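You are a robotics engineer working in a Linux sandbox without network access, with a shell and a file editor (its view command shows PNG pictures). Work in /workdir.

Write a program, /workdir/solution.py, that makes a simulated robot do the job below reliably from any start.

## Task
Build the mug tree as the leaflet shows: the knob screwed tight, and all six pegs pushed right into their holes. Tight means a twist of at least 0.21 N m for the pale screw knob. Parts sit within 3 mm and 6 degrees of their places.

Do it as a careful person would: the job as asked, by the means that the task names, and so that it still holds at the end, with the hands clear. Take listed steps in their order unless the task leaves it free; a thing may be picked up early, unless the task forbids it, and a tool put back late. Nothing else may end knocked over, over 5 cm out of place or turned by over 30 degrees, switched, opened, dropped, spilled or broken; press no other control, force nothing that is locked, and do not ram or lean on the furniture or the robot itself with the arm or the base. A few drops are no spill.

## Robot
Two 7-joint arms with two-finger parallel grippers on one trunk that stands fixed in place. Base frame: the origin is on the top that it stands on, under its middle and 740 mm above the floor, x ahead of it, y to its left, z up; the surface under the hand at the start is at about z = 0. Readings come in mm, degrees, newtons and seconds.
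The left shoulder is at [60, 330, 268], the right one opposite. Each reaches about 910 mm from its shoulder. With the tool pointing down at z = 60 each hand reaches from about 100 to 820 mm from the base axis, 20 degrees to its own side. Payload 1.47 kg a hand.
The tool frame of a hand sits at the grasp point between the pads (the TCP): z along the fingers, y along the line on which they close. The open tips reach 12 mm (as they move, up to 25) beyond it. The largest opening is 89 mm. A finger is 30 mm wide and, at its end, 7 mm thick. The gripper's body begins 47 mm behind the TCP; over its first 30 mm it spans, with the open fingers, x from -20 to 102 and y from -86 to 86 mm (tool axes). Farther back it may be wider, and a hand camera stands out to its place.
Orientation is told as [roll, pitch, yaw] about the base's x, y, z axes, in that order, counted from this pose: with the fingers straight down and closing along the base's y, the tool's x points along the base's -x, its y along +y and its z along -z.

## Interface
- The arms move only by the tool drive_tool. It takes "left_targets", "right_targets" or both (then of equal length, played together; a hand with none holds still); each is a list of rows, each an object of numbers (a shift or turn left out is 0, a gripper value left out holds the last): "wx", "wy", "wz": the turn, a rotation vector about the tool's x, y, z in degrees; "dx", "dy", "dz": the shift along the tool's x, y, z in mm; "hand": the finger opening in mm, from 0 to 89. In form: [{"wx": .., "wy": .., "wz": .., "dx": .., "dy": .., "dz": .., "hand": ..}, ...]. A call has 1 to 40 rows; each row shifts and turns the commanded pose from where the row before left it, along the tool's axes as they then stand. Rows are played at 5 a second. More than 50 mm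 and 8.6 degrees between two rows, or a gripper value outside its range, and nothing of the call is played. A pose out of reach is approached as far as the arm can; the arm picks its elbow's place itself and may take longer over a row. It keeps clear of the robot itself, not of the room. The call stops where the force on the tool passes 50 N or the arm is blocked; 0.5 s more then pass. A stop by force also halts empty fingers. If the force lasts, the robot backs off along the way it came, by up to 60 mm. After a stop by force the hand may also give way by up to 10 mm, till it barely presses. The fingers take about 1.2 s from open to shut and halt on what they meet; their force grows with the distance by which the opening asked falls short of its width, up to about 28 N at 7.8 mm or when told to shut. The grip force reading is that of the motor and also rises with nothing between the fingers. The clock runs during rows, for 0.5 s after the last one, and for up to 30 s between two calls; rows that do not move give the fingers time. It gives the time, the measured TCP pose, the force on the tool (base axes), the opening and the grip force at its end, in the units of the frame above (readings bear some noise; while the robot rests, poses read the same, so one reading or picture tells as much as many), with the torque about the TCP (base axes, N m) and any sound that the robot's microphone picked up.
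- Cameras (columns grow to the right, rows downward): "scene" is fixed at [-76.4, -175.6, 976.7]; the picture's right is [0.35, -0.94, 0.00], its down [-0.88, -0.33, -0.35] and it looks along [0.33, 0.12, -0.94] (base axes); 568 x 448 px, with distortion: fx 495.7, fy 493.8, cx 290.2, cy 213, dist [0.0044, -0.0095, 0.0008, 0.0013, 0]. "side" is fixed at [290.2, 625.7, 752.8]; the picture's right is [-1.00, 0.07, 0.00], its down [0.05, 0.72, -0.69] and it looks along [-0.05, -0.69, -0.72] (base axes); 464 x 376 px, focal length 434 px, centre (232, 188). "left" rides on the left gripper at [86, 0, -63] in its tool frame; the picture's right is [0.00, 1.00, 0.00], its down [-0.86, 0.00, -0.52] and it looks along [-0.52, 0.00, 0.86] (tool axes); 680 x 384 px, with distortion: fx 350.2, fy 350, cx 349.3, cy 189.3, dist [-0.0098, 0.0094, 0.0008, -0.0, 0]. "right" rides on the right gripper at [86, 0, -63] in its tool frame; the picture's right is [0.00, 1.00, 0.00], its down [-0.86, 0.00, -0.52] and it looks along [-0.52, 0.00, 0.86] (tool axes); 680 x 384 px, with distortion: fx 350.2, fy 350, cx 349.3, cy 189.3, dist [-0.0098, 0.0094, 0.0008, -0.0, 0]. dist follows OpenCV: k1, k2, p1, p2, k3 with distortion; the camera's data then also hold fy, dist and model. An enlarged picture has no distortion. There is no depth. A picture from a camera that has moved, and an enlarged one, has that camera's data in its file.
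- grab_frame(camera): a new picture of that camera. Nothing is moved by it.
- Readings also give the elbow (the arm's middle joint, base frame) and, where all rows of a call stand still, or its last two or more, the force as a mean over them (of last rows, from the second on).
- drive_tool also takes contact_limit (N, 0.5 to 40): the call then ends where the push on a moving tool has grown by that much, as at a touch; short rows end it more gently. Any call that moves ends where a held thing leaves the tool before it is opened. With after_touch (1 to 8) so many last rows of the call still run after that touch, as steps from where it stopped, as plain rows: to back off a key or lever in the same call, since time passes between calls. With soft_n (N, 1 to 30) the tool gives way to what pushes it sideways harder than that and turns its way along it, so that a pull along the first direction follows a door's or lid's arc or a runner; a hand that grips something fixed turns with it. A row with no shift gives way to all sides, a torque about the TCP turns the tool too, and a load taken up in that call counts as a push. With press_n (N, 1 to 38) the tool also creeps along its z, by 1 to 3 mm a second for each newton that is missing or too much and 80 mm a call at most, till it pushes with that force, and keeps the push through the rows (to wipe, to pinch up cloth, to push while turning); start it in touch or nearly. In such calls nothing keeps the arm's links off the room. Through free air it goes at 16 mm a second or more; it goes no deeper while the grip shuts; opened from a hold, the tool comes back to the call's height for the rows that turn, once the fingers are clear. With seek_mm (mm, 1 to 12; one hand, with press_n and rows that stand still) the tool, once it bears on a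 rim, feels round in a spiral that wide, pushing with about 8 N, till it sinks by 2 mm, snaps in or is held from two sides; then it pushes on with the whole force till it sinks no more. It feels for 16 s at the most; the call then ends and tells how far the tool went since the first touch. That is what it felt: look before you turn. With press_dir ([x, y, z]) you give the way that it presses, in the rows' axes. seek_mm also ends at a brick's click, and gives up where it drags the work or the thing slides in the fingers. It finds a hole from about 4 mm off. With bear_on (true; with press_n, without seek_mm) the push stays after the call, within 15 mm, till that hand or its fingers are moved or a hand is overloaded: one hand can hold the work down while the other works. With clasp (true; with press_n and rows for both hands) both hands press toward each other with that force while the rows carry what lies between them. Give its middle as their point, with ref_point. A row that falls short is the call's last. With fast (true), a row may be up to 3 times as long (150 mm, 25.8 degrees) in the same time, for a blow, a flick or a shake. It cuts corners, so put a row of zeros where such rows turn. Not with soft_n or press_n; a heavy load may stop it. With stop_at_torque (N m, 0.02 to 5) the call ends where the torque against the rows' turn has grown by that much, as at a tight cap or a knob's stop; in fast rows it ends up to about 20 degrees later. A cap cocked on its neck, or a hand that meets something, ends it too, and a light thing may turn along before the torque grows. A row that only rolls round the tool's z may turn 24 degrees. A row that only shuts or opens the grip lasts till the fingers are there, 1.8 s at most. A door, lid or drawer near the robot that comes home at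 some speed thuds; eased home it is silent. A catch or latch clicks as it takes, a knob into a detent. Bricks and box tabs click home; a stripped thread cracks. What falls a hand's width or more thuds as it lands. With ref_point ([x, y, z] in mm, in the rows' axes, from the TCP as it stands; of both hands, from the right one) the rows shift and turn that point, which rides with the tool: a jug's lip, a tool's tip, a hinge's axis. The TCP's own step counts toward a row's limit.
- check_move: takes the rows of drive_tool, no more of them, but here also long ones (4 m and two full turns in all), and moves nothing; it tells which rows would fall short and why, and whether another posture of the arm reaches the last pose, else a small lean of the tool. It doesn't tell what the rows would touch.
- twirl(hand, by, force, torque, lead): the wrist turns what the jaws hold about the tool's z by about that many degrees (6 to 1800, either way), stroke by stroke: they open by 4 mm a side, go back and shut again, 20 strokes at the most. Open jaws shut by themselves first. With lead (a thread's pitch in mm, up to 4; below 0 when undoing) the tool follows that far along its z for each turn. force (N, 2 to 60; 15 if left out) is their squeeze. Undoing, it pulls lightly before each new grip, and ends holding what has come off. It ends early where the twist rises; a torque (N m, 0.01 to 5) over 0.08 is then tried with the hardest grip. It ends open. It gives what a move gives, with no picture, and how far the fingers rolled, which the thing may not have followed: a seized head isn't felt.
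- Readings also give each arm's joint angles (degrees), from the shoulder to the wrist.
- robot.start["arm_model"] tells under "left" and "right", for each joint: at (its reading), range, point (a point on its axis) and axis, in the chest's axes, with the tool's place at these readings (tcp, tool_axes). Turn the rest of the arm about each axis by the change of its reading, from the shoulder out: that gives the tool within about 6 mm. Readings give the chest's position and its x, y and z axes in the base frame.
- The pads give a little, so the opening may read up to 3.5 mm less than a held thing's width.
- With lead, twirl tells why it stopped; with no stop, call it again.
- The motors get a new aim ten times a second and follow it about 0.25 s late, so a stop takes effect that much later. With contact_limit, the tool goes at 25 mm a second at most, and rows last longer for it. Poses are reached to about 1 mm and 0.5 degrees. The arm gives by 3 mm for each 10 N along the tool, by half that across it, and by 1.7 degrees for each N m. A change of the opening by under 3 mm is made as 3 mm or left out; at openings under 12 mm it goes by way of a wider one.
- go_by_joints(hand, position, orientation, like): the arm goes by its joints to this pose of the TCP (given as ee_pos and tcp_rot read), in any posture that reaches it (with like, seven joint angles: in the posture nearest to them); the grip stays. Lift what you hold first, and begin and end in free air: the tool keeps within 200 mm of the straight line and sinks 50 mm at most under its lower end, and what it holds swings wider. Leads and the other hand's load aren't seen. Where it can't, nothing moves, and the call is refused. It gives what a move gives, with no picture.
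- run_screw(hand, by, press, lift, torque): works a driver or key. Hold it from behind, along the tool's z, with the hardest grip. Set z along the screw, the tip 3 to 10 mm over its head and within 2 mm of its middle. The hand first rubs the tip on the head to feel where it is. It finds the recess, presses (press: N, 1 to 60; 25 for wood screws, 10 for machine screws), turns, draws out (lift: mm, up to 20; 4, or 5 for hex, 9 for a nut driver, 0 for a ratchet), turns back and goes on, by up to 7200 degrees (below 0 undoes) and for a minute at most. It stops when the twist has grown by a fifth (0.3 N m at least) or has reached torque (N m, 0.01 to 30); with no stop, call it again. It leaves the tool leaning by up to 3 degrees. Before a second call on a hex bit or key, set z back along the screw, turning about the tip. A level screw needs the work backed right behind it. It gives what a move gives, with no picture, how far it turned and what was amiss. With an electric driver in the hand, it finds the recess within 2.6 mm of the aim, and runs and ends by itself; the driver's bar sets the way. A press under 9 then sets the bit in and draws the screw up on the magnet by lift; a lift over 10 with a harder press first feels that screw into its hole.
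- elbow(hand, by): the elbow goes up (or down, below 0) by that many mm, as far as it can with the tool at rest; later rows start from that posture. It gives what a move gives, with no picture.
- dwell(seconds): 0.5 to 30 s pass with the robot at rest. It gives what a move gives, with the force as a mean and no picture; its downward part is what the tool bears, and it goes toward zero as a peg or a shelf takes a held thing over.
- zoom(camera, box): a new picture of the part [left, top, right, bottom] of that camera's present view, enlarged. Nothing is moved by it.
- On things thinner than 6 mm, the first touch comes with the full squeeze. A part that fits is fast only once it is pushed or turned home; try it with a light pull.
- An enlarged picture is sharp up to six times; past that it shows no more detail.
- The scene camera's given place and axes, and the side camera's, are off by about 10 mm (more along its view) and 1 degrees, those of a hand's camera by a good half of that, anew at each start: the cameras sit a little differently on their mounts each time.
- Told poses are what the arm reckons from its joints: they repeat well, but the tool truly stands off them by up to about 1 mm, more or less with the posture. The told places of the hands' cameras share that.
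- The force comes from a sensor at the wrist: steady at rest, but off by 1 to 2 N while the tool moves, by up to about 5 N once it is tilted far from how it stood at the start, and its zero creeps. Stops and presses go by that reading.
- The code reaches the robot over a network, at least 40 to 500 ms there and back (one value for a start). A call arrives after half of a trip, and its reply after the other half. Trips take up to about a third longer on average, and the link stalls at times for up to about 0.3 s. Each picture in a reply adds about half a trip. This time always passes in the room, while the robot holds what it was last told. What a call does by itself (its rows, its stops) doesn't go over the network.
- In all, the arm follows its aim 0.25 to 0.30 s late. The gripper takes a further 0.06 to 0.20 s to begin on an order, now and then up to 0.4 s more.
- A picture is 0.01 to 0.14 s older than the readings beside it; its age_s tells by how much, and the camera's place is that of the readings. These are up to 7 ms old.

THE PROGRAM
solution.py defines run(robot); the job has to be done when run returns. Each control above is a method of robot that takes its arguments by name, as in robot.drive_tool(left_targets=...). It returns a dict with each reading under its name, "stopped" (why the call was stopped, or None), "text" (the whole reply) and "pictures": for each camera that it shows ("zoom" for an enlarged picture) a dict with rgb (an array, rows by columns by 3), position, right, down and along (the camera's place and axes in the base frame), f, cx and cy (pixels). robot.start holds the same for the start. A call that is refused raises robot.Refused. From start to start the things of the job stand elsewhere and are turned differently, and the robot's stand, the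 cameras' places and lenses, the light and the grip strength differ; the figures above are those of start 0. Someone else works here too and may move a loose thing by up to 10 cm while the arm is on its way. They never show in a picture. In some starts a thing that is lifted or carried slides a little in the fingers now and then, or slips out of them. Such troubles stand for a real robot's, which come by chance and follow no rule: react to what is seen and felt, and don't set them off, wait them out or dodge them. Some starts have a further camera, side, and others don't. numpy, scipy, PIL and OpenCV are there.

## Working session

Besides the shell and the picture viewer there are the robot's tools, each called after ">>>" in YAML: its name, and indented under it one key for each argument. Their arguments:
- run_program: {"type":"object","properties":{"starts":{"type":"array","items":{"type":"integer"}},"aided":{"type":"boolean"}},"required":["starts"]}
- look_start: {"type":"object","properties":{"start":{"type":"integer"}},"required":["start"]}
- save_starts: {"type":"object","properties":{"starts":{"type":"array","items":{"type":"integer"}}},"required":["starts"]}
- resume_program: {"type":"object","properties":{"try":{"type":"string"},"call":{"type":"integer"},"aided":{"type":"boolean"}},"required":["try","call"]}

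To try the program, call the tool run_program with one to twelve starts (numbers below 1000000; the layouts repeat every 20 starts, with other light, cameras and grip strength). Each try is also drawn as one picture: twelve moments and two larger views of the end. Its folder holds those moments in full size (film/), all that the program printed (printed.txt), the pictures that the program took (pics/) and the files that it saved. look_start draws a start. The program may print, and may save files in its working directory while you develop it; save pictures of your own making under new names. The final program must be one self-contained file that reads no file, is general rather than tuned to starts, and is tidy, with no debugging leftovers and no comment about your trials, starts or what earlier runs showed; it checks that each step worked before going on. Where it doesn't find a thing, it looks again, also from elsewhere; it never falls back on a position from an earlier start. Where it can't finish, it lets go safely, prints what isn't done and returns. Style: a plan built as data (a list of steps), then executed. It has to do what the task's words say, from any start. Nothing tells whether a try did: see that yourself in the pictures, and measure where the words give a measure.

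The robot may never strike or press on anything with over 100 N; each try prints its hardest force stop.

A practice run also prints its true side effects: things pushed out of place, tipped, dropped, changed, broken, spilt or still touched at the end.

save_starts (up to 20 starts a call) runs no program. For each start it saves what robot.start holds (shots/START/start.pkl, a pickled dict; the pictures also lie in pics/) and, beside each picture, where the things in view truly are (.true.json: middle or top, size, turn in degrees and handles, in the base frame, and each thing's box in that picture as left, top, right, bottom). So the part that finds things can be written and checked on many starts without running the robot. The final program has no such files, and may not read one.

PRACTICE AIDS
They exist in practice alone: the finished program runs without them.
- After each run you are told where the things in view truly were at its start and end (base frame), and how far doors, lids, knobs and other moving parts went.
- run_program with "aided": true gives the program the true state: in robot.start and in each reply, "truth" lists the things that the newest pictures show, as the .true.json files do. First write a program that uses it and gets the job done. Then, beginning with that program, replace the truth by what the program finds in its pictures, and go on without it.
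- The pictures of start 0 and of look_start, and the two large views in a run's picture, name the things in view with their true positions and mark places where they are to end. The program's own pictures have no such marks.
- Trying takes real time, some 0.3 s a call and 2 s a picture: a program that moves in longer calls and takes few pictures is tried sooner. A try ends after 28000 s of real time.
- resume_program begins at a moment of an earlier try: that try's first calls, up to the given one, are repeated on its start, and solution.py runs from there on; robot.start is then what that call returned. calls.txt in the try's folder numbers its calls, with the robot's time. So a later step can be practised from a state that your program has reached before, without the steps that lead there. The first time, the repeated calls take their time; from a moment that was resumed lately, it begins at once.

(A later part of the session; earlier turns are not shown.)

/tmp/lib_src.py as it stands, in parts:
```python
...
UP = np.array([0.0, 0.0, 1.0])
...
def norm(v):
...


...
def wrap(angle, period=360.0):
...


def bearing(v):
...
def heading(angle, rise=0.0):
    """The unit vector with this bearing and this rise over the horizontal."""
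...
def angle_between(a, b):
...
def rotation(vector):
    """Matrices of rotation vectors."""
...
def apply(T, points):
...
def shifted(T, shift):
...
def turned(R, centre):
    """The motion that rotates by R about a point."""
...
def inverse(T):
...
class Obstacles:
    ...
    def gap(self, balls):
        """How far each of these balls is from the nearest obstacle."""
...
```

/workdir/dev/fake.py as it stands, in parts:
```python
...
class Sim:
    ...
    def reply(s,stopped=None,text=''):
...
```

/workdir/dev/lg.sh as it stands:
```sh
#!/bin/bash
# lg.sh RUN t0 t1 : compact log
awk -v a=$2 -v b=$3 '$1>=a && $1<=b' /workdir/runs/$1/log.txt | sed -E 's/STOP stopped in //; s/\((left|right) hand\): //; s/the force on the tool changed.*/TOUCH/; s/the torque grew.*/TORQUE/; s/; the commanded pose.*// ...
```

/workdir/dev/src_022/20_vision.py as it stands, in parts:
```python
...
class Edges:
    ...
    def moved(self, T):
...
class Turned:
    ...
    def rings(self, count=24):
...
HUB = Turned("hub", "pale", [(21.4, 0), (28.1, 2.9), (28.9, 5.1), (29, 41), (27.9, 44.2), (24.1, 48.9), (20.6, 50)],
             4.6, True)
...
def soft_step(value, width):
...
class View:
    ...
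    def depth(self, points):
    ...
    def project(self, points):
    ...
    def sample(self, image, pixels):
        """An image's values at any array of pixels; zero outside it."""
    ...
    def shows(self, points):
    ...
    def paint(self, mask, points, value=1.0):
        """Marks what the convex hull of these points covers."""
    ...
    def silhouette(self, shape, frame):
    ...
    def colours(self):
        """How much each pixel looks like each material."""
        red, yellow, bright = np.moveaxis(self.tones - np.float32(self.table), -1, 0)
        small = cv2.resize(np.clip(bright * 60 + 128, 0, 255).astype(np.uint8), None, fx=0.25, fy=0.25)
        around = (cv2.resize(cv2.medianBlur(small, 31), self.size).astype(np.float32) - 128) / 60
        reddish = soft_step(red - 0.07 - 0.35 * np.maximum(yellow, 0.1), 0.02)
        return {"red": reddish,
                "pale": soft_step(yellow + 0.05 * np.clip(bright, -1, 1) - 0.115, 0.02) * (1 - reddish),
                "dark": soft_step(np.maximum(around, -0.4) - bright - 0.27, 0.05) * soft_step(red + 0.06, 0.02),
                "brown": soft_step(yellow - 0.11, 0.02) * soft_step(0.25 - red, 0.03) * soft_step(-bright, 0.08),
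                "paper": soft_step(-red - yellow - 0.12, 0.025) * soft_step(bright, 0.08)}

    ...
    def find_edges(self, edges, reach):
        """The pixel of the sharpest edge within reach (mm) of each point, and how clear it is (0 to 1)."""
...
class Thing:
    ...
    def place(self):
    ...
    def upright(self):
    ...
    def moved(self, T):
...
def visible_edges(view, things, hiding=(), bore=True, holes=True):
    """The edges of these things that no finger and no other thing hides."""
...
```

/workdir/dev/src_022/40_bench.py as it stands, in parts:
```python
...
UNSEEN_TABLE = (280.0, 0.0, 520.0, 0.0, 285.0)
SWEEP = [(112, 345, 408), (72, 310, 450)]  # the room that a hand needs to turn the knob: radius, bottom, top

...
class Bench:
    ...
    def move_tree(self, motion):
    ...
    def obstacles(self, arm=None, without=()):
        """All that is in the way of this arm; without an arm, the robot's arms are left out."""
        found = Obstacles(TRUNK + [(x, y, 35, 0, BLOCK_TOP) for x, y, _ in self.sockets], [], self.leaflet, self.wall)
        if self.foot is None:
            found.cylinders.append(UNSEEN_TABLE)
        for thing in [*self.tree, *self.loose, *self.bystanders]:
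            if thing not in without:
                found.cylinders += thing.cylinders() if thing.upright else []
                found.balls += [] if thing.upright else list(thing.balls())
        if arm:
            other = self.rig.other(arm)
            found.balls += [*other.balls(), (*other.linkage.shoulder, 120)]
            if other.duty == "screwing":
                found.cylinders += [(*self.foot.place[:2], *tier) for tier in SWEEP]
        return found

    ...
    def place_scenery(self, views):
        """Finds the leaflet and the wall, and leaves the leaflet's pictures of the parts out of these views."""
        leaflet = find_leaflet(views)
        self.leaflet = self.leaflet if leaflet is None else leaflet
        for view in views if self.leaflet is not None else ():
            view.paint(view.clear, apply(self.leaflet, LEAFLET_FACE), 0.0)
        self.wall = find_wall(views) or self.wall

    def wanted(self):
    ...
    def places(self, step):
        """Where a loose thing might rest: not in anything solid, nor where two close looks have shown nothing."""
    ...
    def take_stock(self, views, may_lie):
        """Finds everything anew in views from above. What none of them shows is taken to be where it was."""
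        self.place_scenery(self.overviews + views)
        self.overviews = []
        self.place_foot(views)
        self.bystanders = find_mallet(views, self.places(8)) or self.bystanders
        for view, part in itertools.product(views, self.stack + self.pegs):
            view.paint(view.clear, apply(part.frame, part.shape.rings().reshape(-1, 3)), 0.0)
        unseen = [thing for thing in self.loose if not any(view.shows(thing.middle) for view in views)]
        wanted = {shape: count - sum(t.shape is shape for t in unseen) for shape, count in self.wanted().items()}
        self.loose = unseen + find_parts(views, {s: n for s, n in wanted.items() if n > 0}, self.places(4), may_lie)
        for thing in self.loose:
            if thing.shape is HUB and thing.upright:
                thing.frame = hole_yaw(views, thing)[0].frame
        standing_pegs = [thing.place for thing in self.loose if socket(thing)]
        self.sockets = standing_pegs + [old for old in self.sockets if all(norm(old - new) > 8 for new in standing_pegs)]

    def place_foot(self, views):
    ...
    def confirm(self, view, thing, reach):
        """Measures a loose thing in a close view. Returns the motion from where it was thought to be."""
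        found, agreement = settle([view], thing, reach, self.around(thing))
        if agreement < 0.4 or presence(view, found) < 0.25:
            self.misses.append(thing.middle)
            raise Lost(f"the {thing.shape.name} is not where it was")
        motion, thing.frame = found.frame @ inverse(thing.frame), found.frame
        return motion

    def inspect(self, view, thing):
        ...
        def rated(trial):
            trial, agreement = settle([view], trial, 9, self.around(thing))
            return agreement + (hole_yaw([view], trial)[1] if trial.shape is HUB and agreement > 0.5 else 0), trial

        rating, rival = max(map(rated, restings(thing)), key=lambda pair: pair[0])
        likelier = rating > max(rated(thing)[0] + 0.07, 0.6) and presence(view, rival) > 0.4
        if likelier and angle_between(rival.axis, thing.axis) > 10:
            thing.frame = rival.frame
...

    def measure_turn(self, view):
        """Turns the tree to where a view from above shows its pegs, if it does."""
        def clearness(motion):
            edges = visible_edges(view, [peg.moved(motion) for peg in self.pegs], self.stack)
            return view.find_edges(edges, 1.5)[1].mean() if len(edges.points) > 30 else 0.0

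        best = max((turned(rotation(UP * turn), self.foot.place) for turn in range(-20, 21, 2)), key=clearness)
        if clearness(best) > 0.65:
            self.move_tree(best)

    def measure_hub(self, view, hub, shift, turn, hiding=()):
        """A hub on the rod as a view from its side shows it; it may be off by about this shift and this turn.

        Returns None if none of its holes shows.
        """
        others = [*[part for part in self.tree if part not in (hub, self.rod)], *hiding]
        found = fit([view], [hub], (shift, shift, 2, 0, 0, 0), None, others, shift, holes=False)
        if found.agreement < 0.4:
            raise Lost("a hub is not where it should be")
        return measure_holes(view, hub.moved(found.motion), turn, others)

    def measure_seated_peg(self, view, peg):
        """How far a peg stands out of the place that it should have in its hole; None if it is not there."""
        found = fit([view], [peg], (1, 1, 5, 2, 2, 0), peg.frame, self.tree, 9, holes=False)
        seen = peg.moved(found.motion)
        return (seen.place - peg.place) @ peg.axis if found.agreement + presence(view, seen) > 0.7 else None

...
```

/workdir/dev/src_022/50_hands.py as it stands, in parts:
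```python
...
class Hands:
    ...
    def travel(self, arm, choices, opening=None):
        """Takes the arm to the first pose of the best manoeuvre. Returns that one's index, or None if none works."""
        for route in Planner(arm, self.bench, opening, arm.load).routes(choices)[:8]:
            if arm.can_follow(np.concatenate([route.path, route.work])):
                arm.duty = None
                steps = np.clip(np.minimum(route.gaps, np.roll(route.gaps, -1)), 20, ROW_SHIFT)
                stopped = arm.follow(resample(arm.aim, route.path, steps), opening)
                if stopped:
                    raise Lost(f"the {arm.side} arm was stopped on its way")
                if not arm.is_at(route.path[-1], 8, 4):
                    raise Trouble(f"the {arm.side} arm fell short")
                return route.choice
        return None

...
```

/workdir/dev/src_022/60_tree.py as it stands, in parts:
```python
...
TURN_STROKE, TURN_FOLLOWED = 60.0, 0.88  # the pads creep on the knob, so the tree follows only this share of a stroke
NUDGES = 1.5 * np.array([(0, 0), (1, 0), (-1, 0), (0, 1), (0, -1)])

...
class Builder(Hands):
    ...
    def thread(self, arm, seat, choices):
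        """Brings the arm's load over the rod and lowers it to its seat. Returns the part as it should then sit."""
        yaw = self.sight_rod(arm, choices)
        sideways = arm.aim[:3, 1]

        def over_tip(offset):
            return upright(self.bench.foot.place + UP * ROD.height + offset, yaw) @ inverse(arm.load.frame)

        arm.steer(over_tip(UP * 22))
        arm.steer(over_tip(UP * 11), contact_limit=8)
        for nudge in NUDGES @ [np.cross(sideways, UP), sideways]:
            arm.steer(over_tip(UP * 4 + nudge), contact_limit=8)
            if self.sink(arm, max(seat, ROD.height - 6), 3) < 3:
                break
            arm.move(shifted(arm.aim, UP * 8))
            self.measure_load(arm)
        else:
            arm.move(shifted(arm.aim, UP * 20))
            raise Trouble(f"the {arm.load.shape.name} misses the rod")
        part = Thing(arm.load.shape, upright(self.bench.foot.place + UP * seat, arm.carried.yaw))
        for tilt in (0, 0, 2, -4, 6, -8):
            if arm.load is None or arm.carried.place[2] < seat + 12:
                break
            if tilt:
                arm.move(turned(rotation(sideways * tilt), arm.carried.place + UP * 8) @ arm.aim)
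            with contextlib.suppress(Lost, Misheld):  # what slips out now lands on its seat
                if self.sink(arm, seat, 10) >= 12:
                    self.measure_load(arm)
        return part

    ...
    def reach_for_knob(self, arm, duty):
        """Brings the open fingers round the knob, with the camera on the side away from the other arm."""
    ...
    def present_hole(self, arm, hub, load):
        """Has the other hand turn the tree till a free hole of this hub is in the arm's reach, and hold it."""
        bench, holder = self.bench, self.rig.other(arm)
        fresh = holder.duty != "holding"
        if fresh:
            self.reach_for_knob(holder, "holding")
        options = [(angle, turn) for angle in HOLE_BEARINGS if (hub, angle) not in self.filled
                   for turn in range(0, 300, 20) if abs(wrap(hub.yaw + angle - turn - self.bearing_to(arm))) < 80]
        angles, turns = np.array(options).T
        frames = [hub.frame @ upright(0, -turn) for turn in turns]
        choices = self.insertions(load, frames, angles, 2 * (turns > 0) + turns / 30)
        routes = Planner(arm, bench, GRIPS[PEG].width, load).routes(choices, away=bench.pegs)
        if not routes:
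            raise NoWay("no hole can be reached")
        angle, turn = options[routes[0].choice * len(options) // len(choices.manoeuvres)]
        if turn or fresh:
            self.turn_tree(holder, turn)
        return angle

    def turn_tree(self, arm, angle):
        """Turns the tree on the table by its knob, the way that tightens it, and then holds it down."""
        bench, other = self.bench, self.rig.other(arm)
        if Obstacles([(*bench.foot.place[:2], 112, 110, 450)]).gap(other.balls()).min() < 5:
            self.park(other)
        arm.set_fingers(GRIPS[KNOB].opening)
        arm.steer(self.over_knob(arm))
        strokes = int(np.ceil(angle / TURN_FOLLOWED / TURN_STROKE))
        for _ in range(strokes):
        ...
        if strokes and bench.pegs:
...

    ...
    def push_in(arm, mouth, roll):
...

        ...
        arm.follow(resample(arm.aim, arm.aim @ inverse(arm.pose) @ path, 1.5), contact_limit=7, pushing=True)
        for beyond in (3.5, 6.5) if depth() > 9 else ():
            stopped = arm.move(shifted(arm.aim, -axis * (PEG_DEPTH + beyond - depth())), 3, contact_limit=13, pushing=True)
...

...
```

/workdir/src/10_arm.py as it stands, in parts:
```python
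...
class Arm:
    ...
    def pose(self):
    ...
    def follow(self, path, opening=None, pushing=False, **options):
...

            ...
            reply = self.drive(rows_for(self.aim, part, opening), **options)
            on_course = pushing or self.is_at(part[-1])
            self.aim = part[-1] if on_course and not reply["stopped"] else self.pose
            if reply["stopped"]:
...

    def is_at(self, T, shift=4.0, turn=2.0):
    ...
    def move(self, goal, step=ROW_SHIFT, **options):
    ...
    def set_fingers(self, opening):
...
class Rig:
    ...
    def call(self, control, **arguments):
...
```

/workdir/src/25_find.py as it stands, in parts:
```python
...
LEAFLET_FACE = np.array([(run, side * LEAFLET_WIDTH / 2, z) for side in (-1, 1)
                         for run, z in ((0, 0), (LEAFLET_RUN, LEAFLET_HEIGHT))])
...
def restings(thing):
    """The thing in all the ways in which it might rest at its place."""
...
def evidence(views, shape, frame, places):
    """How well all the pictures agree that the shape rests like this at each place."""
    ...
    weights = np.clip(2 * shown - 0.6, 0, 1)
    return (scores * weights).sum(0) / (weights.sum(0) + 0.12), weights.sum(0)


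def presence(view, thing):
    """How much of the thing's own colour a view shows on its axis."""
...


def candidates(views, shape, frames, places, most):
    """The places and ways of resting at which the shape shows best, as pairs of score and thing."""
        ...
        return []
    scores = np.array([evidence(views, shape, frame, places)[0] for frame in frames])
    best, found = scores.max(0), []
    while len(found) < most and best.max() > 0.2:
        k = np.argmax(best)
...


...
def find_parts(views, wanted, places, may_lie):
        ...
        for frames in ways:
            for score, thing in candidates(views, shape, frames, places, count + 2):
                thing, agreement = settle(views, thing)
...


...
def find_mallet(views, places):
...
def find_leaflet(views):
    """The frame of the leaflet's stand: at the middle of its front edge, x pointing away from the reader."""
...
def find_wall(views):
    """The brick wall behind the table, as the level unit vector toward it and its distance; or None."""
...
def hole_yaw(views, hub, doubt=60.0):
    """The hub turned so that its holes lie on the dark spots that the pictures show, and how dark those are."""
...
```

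View /workdir/dev/m.png

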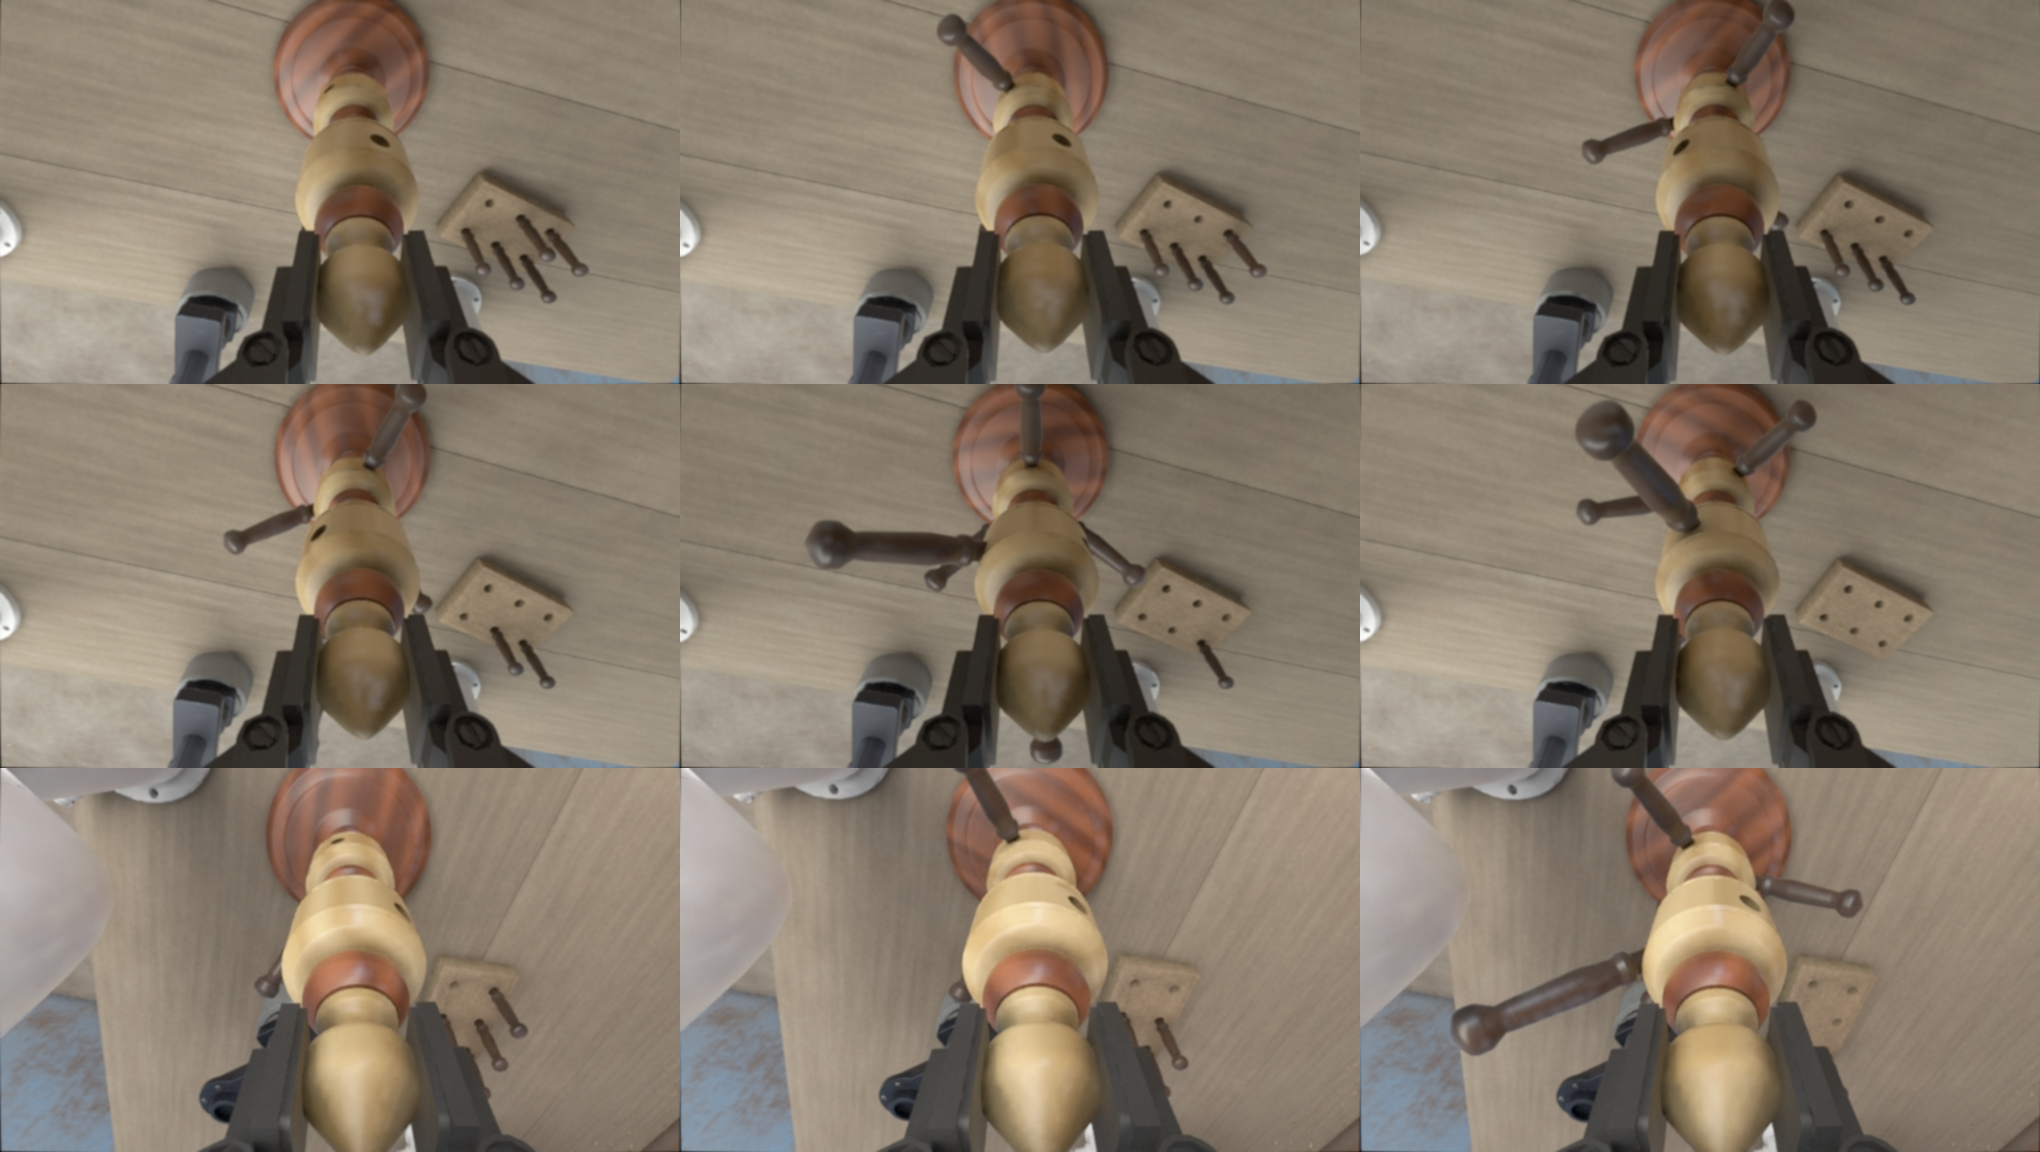

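```bash
cd /workdir; W=170 dev/lg.sh 022_start94 645 850 | grep -v "measure_holes\|measure_held\| PIC \|steer\|set_fingers\|roll n" | head -90
```

```text
 649.4 r turn_tree>park>travel n15 p[321.1 -429.3 411.3] F[0.2 0.2 -0.1] tw0.01 o30.0 
 651.0 r turn_tree>park>straighten n0 {'position': [321.1, -429.3, 411.3], 'orientation': [-0.3, 0.1, -135.2], 'like': [-0.17, -36.84, -12.5, 118.15, -7.53, 97.97, -56.28
 652.4 fit#137 turn_tree>over_knob>measure_tree v[86] ['hub', 'collar', 'knob'] d[0.3 -1.1 0.2] r[0. 0. 0.] -> [161.5 151.8 200.2] yaw30.0 ag0.97 n243
 667.1 l present_hole>turn_tree>bear_down n2 {'press_n': 12.0, 'press_dir': [-0.0, 0.01, 1.0], 'bear_on': True} p[161.5 152.2 303.6] F[-2.4 4.7 15.1] tw-0.01 o30.0 
 671.0 r take>go>travel n12 p[165.1 -144.1 169.] F[0.1 0. 0.4] tw0.01 o30.0 
 671.0 fit#138 inspect>confirm>settle v[88] ['peg'] d[-1.2 -0.3 0.] r[0. 0. 0.] -> [162.3 -145.2 8.] yaw0.0 ag1.00 n97
 677.3 fit#139 take>confirm>settle v[89] ['peg'] d[-0.5 -0. 0.] r[0. 0. 0.] -> [161.8 -145.2 8.] yaw0.0 ag0.96 n76
 680.5 r fetch>take n5 p[161.9 -145.5 104.2] F[0.2 0.1 -0.2] tw-0.00 o14.0 
 681.6 r fetch>take n3 p[161.8 -145.1 163.2] F[0.2 -0.1 -0.2] tw-0.00 o14.0 
 684.8 r fit_peg>go>travel n11 p[204.6 40. 307.] F[-0.2 -0.5 0.7] tw-0.05 o14.0 
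 684.8 held v90 peg [-0.1 0. 18.3] -> [-0. -0. 18.4] turn0.1 ag1.00
 684.8 fit#141 fit_peg>sight_hole>measure_hub v[91] ['hub'] d[-0.4 0. -0.7] r[0. 0. 0.] -> [161.1 151.8 199.3] yaw-70.0 ag0.38 n106
 684.8 !!!!! Lost a hub is not where it should be
 689.1 l recover>stand_off n3 p[161.1 152.1 366.1] F[0.2 0.1 -0.2] tw-0.01 o54.8 
 693.2 r views_from_above>park>travel n15 p[319.9 -431. 410.] F[0.3 0.1 0.1] tw0.01 o14.0 
 696.1 l survey>views_from_above>travel n11 p[400.1 230.5 409.3] F[-0.2 -0.6 0.] tw-0.00 o19.6 
 699.2 l survey>views_from_above>travel n11 p[310. 130.1 410.2] F[-0.3 -0.2 0.4] tw0.00 o54.8 
 701.6 l survey>views_from_above>travel n7 p[309.4 350.5 408.7] F[-0.1 -0.1 0.1] tw-0.00 o88.8 
 701.6 fit#142 place_foot>find_foot>settle v[92, 93, 94] ['foot'] d[-3.3 2. 0.] r[0. 0. 0.] -> [151.7 138. 0.] yaw0.0 ag0.68 n167
 701.6 STOCK foot [151.7 138.] [('mallet', 110, -516, 122, 0)] leaflet (array([650., -50.]), np.float64(68.00000000000001)) wall (array([0.7, 0.7, 0.]), np.float64(1045.0
 706.8 l reach_for_knob>go>travel n19 p[151.8 137.8 370.1] F[0.1 0. -0.1] tw0.00 o54.8 
 706.8 fit#143 reach_for_knob>over_knob>measure_tree v[95] ['hub', 'collar', 'knob'] d[1. -0.9 0.8] r[0. 0. 0.] -> [152.7 137.1 200.8] yaw-70.0 ag0.95 n246
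 711.5 fit#144 turn_tree>over_knob>measure_tree v[96] ['hub', 'collar', 'knob'] d[0.5 0.2 0.1] r[0. 0. 0.] -> [153.2 137.4 200.1] yaw-70.0 ag0.97 n247
 715.2 l present_hole>turn_tree>bear_down n2 {'press_n': 12.0, 'press_dir': [0.01, 0.0, 1.0], 'bear_on': True} p[153.5 136.7 305.] F[-1.7 5.3 14.8] tw-0.02 o31.2 
 719.0 r fit_peg>go>travel n15 p[195.6 25.5 306.9] F[0. -0.1 0.5] tw-0.06 o14.0 
 719.0 held v97 peg [-0. -0. 18.4] -> [-0.1 0. 18.6] turn0.2 ag0.98
 719.0 fit#146 fit_peg>sight_hole>measure_hub v[98] ['hub'] d[-0.5 -0.2 0.1] r[0. 0. 0.] -> [152.7 137.2 200.1] yaw-70.0 ag1.00 n106
 719.0 !!!!! Misjudged the peg and its hole are far out of line
 725.1 r turn_tree>park>travel n14 p[320.3 -430.7 410.3] F[0.2 -0.1 0.3] tw-0.00 o14.0 
 726.3 fit#150 turn_tree>over_knob>measure_tree v[99] ['hub', 'collar', 'knob'] d[0.4 -0.6 0.] r[0. 0. 0.] -> [153.1 136.6 200.] yaw-130.2 ag0.99 n236
 756.7 l present_hole>turn_tree>bear_down n2 {'press_n': 12.0, 'press_dir': [0.0, 0.0, 1.0], 'bear_on': True} p[153.6 136.5 305.1] F[-1.8 4.6 13.1] tw0.12 o30.4 
 761.0 r fit_peg>go>travel n17 p[258.2 76.7 307.2] F[0.2 -0.6 0.7] tw-0.05 o14.0 
 761.0 held v101 peg [-0.1 0. 18.6] -> [-0. -0. 18.5] turn0.2 ag0.93
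 761.0 fit#152 fit_peg>sight_hole>measure_hub v[102] ['hub'] d[1.1 -0.9 -0.3] r[0. 0. 0.] -> [154.2 135.6 199.7] yaw-30.2 ag0.96 n108
 761.0 !!!!! Misjudged the peg and its hole are far out of line
 765.2 r fit_peg>go>travel n5 p[228.3 40.2 307.1] F[1. 2. 1.5] tw-0.06 o14.0 
 765.2 held v103 peg [-0. -0. 18.5] -> [1. -0.1 17.9] turn7.4 ag0.90
 765.2 fit#157 fit_peg>sight_hole>measure_hub v[104] ['hub'] d[1.1 -0.8 -0.9] r[0. 0. 0.] -> [155.3 134.8 199.1] yaw-53.5 ag0.91 n108
 768.3 held v105 peg [1. -0.1 17.9] -> [-0. -0.2 16.6] turn19.5 ag0.87
 768.3 fit#162 fit_peg>sight_hole>measure_hub v[106] ['hub'] d[-2.7 -0.7 0.1] r[0. 0. 0.] -> [152.6 134.1 200.1] yaw-54.3 ag0.99 n84
 768.3 !!!!! Lost the hole is not to be seen
 772.0 l recover>stand_off n3 p[153.7 136.4 367.2] F[0.3 -0.6 -0.2] tw0.01 o54.8 
 775.9 r views_from_above>park>travel n15 p[321.1 -427.4 409.2] F[0.1 0.2 -0.5] tw0.01 o14.0 
 782.3 l survey>views_from_above>travel n28 p[399.9 230.6 409.3] F[0.1 -0.5 -0.1] tw-0.01 o20.0 
 785.4 l survey>views_from_above>travel n11 p[309.7 130.6 409.8] F[-0.1 0. 0.4] tw0.01 o54.8 
 787.8 l survey>views_from_above>travel n7 p[308.9 350.5 409.7] F[0. -0.3 0.] tw0.00 o88.8 
 787.8 fit#163 place_foot>find_foot>settle v[107, 108, 109] ['foot'] d[0.2 2.7 0.] r[0. 0. 0.] -> [148.2 138.7 0.] yaw0.0 ag0.71 n167
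 787.8 STOCK foot [148.2 138.7] [('mallet', 110, -516, 122, 0)] leaflet (array([650., -50.]), np.float64(68.00000000000001)) wall (array([0.7, 0.7, 0.]), np.float64(1045.
 793.0 l reach_for_knob>go>travel n19 p[148.3 138.7 370.1] F[0.5 -0.5 0.] tw0.01 o54.8 
 793.0 fit#164 reach_for_knob>over_knob>measure_tree v[110] ['hub', 'collar', 'knob'] d[1.5 -1.9 0.7] r[0. 0. 0.] -> [149.6 136.8 200.7] yaw-54.3 ag0.99 n227
 798.0 fit#165 turn_tree>over_knob>measure_tree v[111] ['hub', 'collar', 'knob'] d[0.2 0.1 0.4] r[0. 0. 0.] -> [149.8 136.9 200.4] yaw-54.3 ag0.99 n233
 801.6 l present_hole>turn_tree>bear_down n2 {'press_n': 12.0, 'press_dir': [-0.0, -0.0, 1.0], 'bear_on': True} p[150.5 136.2 305.1] F[-2.3 3.4 14.7] tw-0.10 o30.8 
 805.6 r fit_peg>go>travel n16 p[221.5 47. 300.6] F[4.2 -1.1 -0.4] tw-0.09 o14.0 
 805.6 held v112 peg [-0. -0.2 16.6] -> [0.3 0.1 17.1] turn0.3 ag0.90
 805.6 fit#167 fit_peg>sight_hole>measure_hub v[113] ['hub'] d[0.8 -1.4 -0.2] r[0. 0. 0.] -> [150.6 135.5 199.8] yaw-54.3 ag0.97 n55
 808.6 held v114 peg [0.3 0.1 17.1] -> [-1.1 0.2 14.3] turn0.1 ag0.81
 808.6 fit#172 fit_peg>sight_hole>measure_hub v[115] ['hub'] d[-4.2 3.1 0.2] r[0. 0. 0.] -> [146.4 138.7 200.2] yaw-65.4 ag0.98 n77
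 812.8 r fit_peg>push_in n26 c7 p[188.3 60.8 281.1] F[0.1 -0.6 -0.3] tw-0.09 o16.4 row 5 TOUCH
 813.8 r fit_peg>push_in n2 p[192.1 51.7 289.3] F[0.1 -0.6 0.5] tw-0.07 o16.4 
 813.8 held v116 peg [-1.1 0.2 14.3] -> [17.2 0.8 27.] turn0.9 ag0.91
 813.8 fit#177 fit_peg>sight_hole>measure_hub v[117] ['hub'] d[-3.2 3.3 0.1] r[0. 0. 0.] -> [143.2 142. 200.1] yaw-68.5 ag1.00 n64
 816.9 held v118 peg [17.2 0.8 27.] -> [18.5 1.1 28.8] turn0.4 ag0.97
 816.9 fit#182 fit_peg>sight_hole>measure_hub v[119] ['hub'] d[0.2 -0.2 0.1] r[0. 0. 0.] -> [143.4 141.8 200.1] yaw-78.1 ag0.94 n49
 820.6 r fit_peg>push_in n18 c7 p[169.8 43.5 286.2] F[0. -0.6 0.4] tw-0.07 o16.4 row 3 TOUCH
 821.8 r fit_peg>push_in n3 p[173.1 28.5 298.6] F[0. -0.7 0.3] tw-0.07 o16.4 
 821.8 held v120 peg [18.5 1.1 28.8] -> [19.5 1.4 29.6] turn0.5 ag0.97
 821.8 fit#187 fit_peg>sight_hole>measure_hub v[121] ['hub'] d[0.1 0.3 0.3] r[0. 0. 0.] -> [143.5 142.1 200.3] yaw-73.2 ag0.95 n46
 824.1 held v122 peg [19.5 1.4 29.6] -> [19.6 1.3 29.3] turn0.3 ag0.96
 824.1 fit#192 fit_peg>sight_hole>measure_hub v[123] ['hub'] d[-0.1 0.4 0.3] r[0. 0. 0.] -> [143.4 142.5 200.3] yaw-72.8 ag0.88 n49
 828.0 r fit_peg>push_in n17 c7 p[169.5 47.5 288.9] F[0.1 -1.6 0.7] tw-0.08 o16.4 row 4 TOUCH
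 829.2 r fit_peg>push_in n3 p[173.7 29.9 301.1] F[0.1 -0.7 0.2] tw-0.07 o16.4 
 829.2 held v124 peg [19.6 1.3 29.3] -> [22.7 1.1 23.4] turn3.6 ag0.90
 829.2 fit#197 fit_peg>sight_hole>measure_hub v[125] ['hub'] d[-0.4 -0.2 -0.] r[0. 0. 0.] -> [143.2 142.3 200.] yaw-73.1 ag0.97 n45
 831.8 held v126 peg [22.7 1.1 23.4] -> [22.6 1.2 23.4] turn0.1 ag0.92
 831.8 fit#202 fit_peg>sight_hole>measure_hub v[127] ['hub'] d[0.1 0.4 0.6] r[0. 0. 0.] -> [143.3 142.7 200.6] yaw-72.7 ag1.00 n41
 836.6 r fit_peg>push_in n16 c7 p[166.1 54.2 284.1] F[0.5 -2.7 -0.4] tw-0.17 o16.4 row 8 TOUCH
 838.0 r fit_peg>push_in n4 p[172. 35.1 303.1] F[0.4 -0.8 0.5] tw-0.08 o16.4 
 838.0 held v128 peg [22.6 1.2 23.4] -> [22.7 1.5 23.6] turn0.3 ag0.92
 838.0 fit#207 fit_peg>sight_hole>measure_hub v[129] ['hub'] d[0.4 0. 0.7] r[0. 0. 0.] -> [143.8 142.7 200.7] yaw-72.2 ag0.94 n40
 840.4 held v130 peg [22.7 1.5 23.6] -> [22.7 1.4 23.7] turn0.1 ag0.97
 840.4 fit#212 fit_peg>sight_hole>measure_hub v[131] ['hub'] d[-0.7 0.3 0.4] r[0. 0. 0.] -> [143.2 142.9 200.4] yaw-72.9 ag0.96 n41
 845.2 r fit_peg>push_in n16 c7 p[162.9 53.8 283.] F[0.5 -4.6 1.1] tw-0.20 o16.4 row 8 TOUCH
 846.6 r fit_peg>push_in n4 p[169.1 34. 301.6] F[0.1 -0.5 0.1] tw-0.08 o16.4 
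 846.6 !!!!! Trouble the peg does not go into its hole
 849.2 l recover>stand_off n3 p[149.7 136.3 361.3] F[0.3 -0.5 -0.4] tw-0.00 o54.4 
```

```bash
cd /workdir; python3 - <<'E'
import sys; sys.path.insert(0,'dev'); from ed import *
f='src/25_find.py'
cut(f,'def presence(view, thing):','def candidates(','''def conviction(view, thing, agreement):
    """How sure a view makes it that the thing is there: by how its edges agree and by its colour. Sure is over 1."""
    shown = view.silhouette(thing.shape, thing.frame) * view.clear
    return agreement + min(np.sum(shown * view.colours[thing.shape.colour]) / (shown.sum() + 50), 0.5)


def on_table(views, places, radius):
    """The share of bare wood in a ring round each place."""
    ring = places[:, None] + heading(np.arange(0, 360, 45.0)) * radius
    shown = np.array([view.shows(ring) for view in views])
    wood = np.array([view.sample(view.colours["table"], view.project(ring)) for view in views])
    return (wood * shown).sum((0, 2)) / (shown.sum((0, 2)) + 1e-6)


''')
sub(f,'''    best, found = scores.max(0), []
''','''    best, found = scores.max(0) * np.minimum(2.5 * on_table(views, places, shape.radius + 25), 1), []
''')
sub(f,'/ (weights.sum(0) + 0.12), weights.sum(0)','/ (weights.sum(0) + 0.25)')
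sub(f,'evidence(views, shape, frame, places)[0] for','evidence(views, shape, frame, places) for')
sub(f,'places, count + 2):','places, count + 3):')
f='src/20_vision.py'
sub(f,'''                "paper": soft''','''                "table": soft_step(0.13 - np.abs(red), 0.02) * soft_step(yellow + 0.07, 0.02),
                "paper": soft''')
f='src/40_bench.py'
sub(f,'''        if agreement < 0.4 or presence(view, found) < 0.25:''','''        if conviction(view, found, agreement) < 1:''')
sub(f,'''            return agreement + (hole_yaw([view], trial)[1] if trial.shape is HUB and agreement > 0.5 else 0), trial

        rating, rival = max(map(rated, restings(thing)), key=lambda pair: pair[0])
        likelier = rating > max(rated(thing)[0] + 0.07, 0.6) and presence(view, rival) > 0.4
        if likelier and angle_between(rival.axis, thing.axis) > 10:''','''            holes = hole_yaw([view], trial)[1] if trial.shape is HUB and agreement > 0.5 else 0
            return agreement + holes, agreement, trial

        rating, agreement, rival = max(map(rated, restings(thing)), key=lambda item: item[0])
        likelier = rating > rated(thing)[0] + 0.07 and conviction(view, rival, agreement) > 1.1
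        if likelier and angle_between(rival.axis, thing.axis) > 10:''')
sub(f,'''if found.agreement + presence(view, seen) > 0.7 else None''','''if conviction(view, seen, found.agreement) > 0.9 else None''')
sub(f,'''        """Finds the leaflet and the wall, and leaves the leaflet's pictures of the parts out of these views."""
        leaflet = find_leaflet(views)
        self.leaflet = self.leaflet if leaflet is None else leaflet
        for view in views if self.leaflet is not None else ():
            view.paint(view.clear, apply(self.leaflet, LEAFLET_FACE), 0.0)
        self.wall = find_wall(views) or self.wall
''','''        """Finds the leaflet and the wall."""
        leaflet = find_leaflet(views)
        self.leaflet = self.leaflet if leaflet is None else leaflet
        self.blank_out(views)
        self.wall = find_wall(views) or self.wall

    def blank_out(self, views):
        """Leaves the leaflet's pictures of the parts, and the parts that are already in place, out of these views."""
        hulls = [apply(part.frame, part.shape.rings().reshape(-1, 3)) for part in self.stack + self.pegs]
        hulls += [] if self.leaflet is None else [apply(self.leaflet, LEAFLET_FACE)]
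        for view, hull in itertools.product(views, hulls):
            view.paint(view.clear, hull, 0.0)
''')
sub(f,'''        self.place_scenery(self.overviews + views)
        self.overviews = []
        self.place_foot(views)
        self.bystanders = find_mallet(views, self.places(8)) or self.bystanders
        for view, part in itertools.product(views, self.stack + self.pegs):
            view.paint(view.clear, apply(part.frame, part.shape.rings().reshape(-1, 3)), 0.0)
''','''        if self.foot is None:
            self.place_scenery(self.overviews + views)
        self.place_foot(views)
        self.blank_out(views)
        self.bystanders = find_mallet(views, self.places(8)) or self.bystanders
''')
cut(f,'    def measure_turn(self, view):','    def measure_hub(','''    def measure_turn(self, view):
        """Turns the tree to where a view from above shows its pegs, if it does. It may have lagged far behind."""
        def rating(turn):
            motion = turned(rotation(UP * turn), self.foot.place)
            edges = visible_edges(view, [peg.moved(motion) for peg in self.pegs], self.stack)
            return np.sum(view.find_edges(edges, 1.5)[1] - 0.6) - 0.2 * abs(turn) if len(edges.points) > 30 else 0.0

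        best, turn = max((rating(turn), turn) for turn in range(-24, 85, 3))
        if best > 4:
            self.move_tree(turned(rotation(UP * turn), self.foot.place))

    def roomier(self):
        """The least shift, within the 5 cm that a thing may be out of place, that lets the whole tree turn freely."""
        obstacles = self.obstacles(without=self.tree)
        obstacles.cylinders += [(*arm.linkage.shoulder[:2], SHOULDER_RADIUS, 200, 340) for arm in self.rig.arms]
        around = heading(np.arange(0, 360, 10.0))
        outline = np.concatenate([self.foot.place + around * radius + UP * z for radius, z in TREE_OUTLINE])
        shifts = np.concatenate([around[::2] * distance for distance in (0, 20, 32, 44)])
        room = obstacles.gap(np.pad(shifts[:, None] + outline, ((0, 0), (0, 0), (0, 1)))).min(1)
        return shifts[np.argmax(np.minimum(room, 15) - 0.3 * norm(shifts))]

''')
sub(f,'''SWEEP = [''','''TREE_OUTLINE, SHOULDER_RADIUS = [(70, 15), (94, 190), (94, 290)], 128.0  # radius and height of foot and peg heads
SWEEP = [''')
f='src/50_hands.py'
sub(f,'''                if not arm.is_at(route.path[-1], 8, 4):''','''                if not arm.is_at(route.path[-1], 8, 4):''')
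f='src/10_arm.py'
sub(f,'''            on_course = pushing or self.is_at(part[-1])
''','''            if not (pushing or reply["stopped"] or self.is_at(part[-1])):  # the arm may only be late
                self.rig.call("dwell", seconds=1.5)
            on_course = pushing or self.is_at(part[-1])
''')
f='src/60_tree.py'
sub(f,'NUDGES = 1.5 * np.array(','NUDGES = np.array(')
sub(f,'for nudge in NUDGES @ [','for nudge in 1.5 * NUDGES @ [')
sub(f,'if depth() > 9 else','if depth() > 4 else')
sub(f,'''            self.reach_for_knob(holder, "holding")
''','''            self.reach_for_knob(holder, "holding")
            self.shift_tree(holder, bench.roomier())
''')
sub(f,'''    def turn_tree(self, arm, angle):''','''    def shift_tree(self, arm, shift):
        """Carries the tree this far by its knob, just clear of the table."""
        if norm(shift) > 0:
            start = arm.aim
            arm.set_fingers(0)
            arm.move(shifted(start, UP * 6), 3)
            arm.move(shifted(start, UP * 6 + shift), 6, contact_limit=8)
            arm.move(shifted(arm.aim, -UP * 6), 3, pushing=True)
            self.bench.move_tree(pose((arm.pose[:3, 3] - start[:3, 3]) * [1, 1, 0]))

    def turn_tree(self, arm, angle):''')
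E
grep -n "presence" src/*.py; cat >> dev/t45.py <<'E'
    tl=[t for t in list(truth)+rig.robot.start['truth'] if 'leaflet' in t['name']]
    if tl:
        T=upright([*tl[0]['centre'][:2],0],tl[0]['yaw']+90)@pose([-96.5,0,0]); print('      leaflet err',(inverse(T)@b.leaflet)[:2,3],round(wrap(bearing(b.leaflet[:3,0])-bearing(T[:3,0]))),'start only',(inverse(T)@l0)[:2,3] if l0 is not None else None,'wall',w0 and (round(bearing(w0[0])),w0[1]),b.wall and (round(bearing(b.wall[0])),b.wall[1]))
E
python3 dev/t45.py $(cd runs; ls -d 02[012]*)
```

```text
src/60_tree.py:109:        if found.agreement < 0.4 or presence(view, part) < 0.25:
020_start41 11 worst 3.3 [] 4.1s
      leaflet err [1.74 1.2 ] -1 start only [ 1.05 -3.75] wall (0, np.float64(880.0)) (0, np.float64(880.0))
020_start44 11 worst 2.6 [] 4.4s
      leaflet err [ 0.36 -7.32] -1 start only [0.53 2.68] wall (0, np.float64(875.0)) (0, np.float64(875.0))
020_start53 11 worst 3.2 [] 4.5s
      leaflet err [-2.61 -7.13] 1 start only [14.17  3.77] wall (-44, np.float64(670.0)) (-46, np.float64(655.0))
021_start60 11 worst 2.0 [] 4.0s
      leaflet err [ 0.57 -4.67] -1 start only [0.39 5.32] wall (0, np.float64(760.0)) (0, np.float64(765.0))
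021_start67 11 worst 3.1 [] 4.5s
      leaflet err [-2.99 -1.33] 0 start only [ 6.97 -2.21] wall (0, np.float64(830.0)) (-4, np.float64(795.0))
021_start71 11 worst 1.5 [] 4.5s
      leaflet err [-1.89 -4.86] 1 start only [  1.53 -35.08] wall (-2, np.float64(770.0)) (-4, np.float64(785.0))
021_start73 11 worst 2.6 [] 4.8s
      leaflet err [-1.14 -0.21] 0 start only [7.25 5.24] wall (-44, np.float64(670.0)) (-46, np.float64(655.0))
022_start86 11 worst 3.1 [] 4.4s
      leaflet err [-0.44 -3.93] -1 start only [-0.44 -3.93] wall (2, np.float64(860.0)) (2, np.float64(855.0))
022_start87 11 worst 3.2 [] 4.6s
      leaflet err [-2.99 -1.33] 0 start only [2.86 8.19] wall (2, np.float64(805.0)) (2, np.float64(805.0))
022_start89 11 worst 3.2 [] 4.0s
      leaflet err [-0.6   2.11] -1 start only [-3.81  8.41] wall (0, np.float64(795.0)) (2, np.float64(795.0))
022_start94 11 worst 1.9 [] 4.7s
      leaflet err [ 4.03 -5.55] 1 start only [11.09 -5.18] wall (-46, np.float64(650.0)) (-46, np.float64(655.0))
022_start96 11 worst 2.1 [] 4.6s
      leaflet err [ -1.61 145.2 ] 0 start only [3.59 4.49] wall (2, np.float64(855.0)) (-4, np.float64(875.0))
022_start97 11 worst 1.7 [] 4.6s
      leaflet err [-1.55  2.42] 0 start only [-3.1  -2.34] wall (0, np.float64(880.0)) (0, np.float64(880.0))
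022_start98 11 worst 1.4 [] 4.7s
      leaflet err [ 0.45 -4.99] 1 start only [ 0.45 -4.99] wall (0, np.float64(800.0)) (0, np.float64(810.0))
022_start99 11 worst 1.3 [] 4.3s
      leaflet err [1.59 7.28] -1 start only [ 0.2  -2.62] wall (-4, np.float64(890.0)) (0, np.float64(875.0))
```

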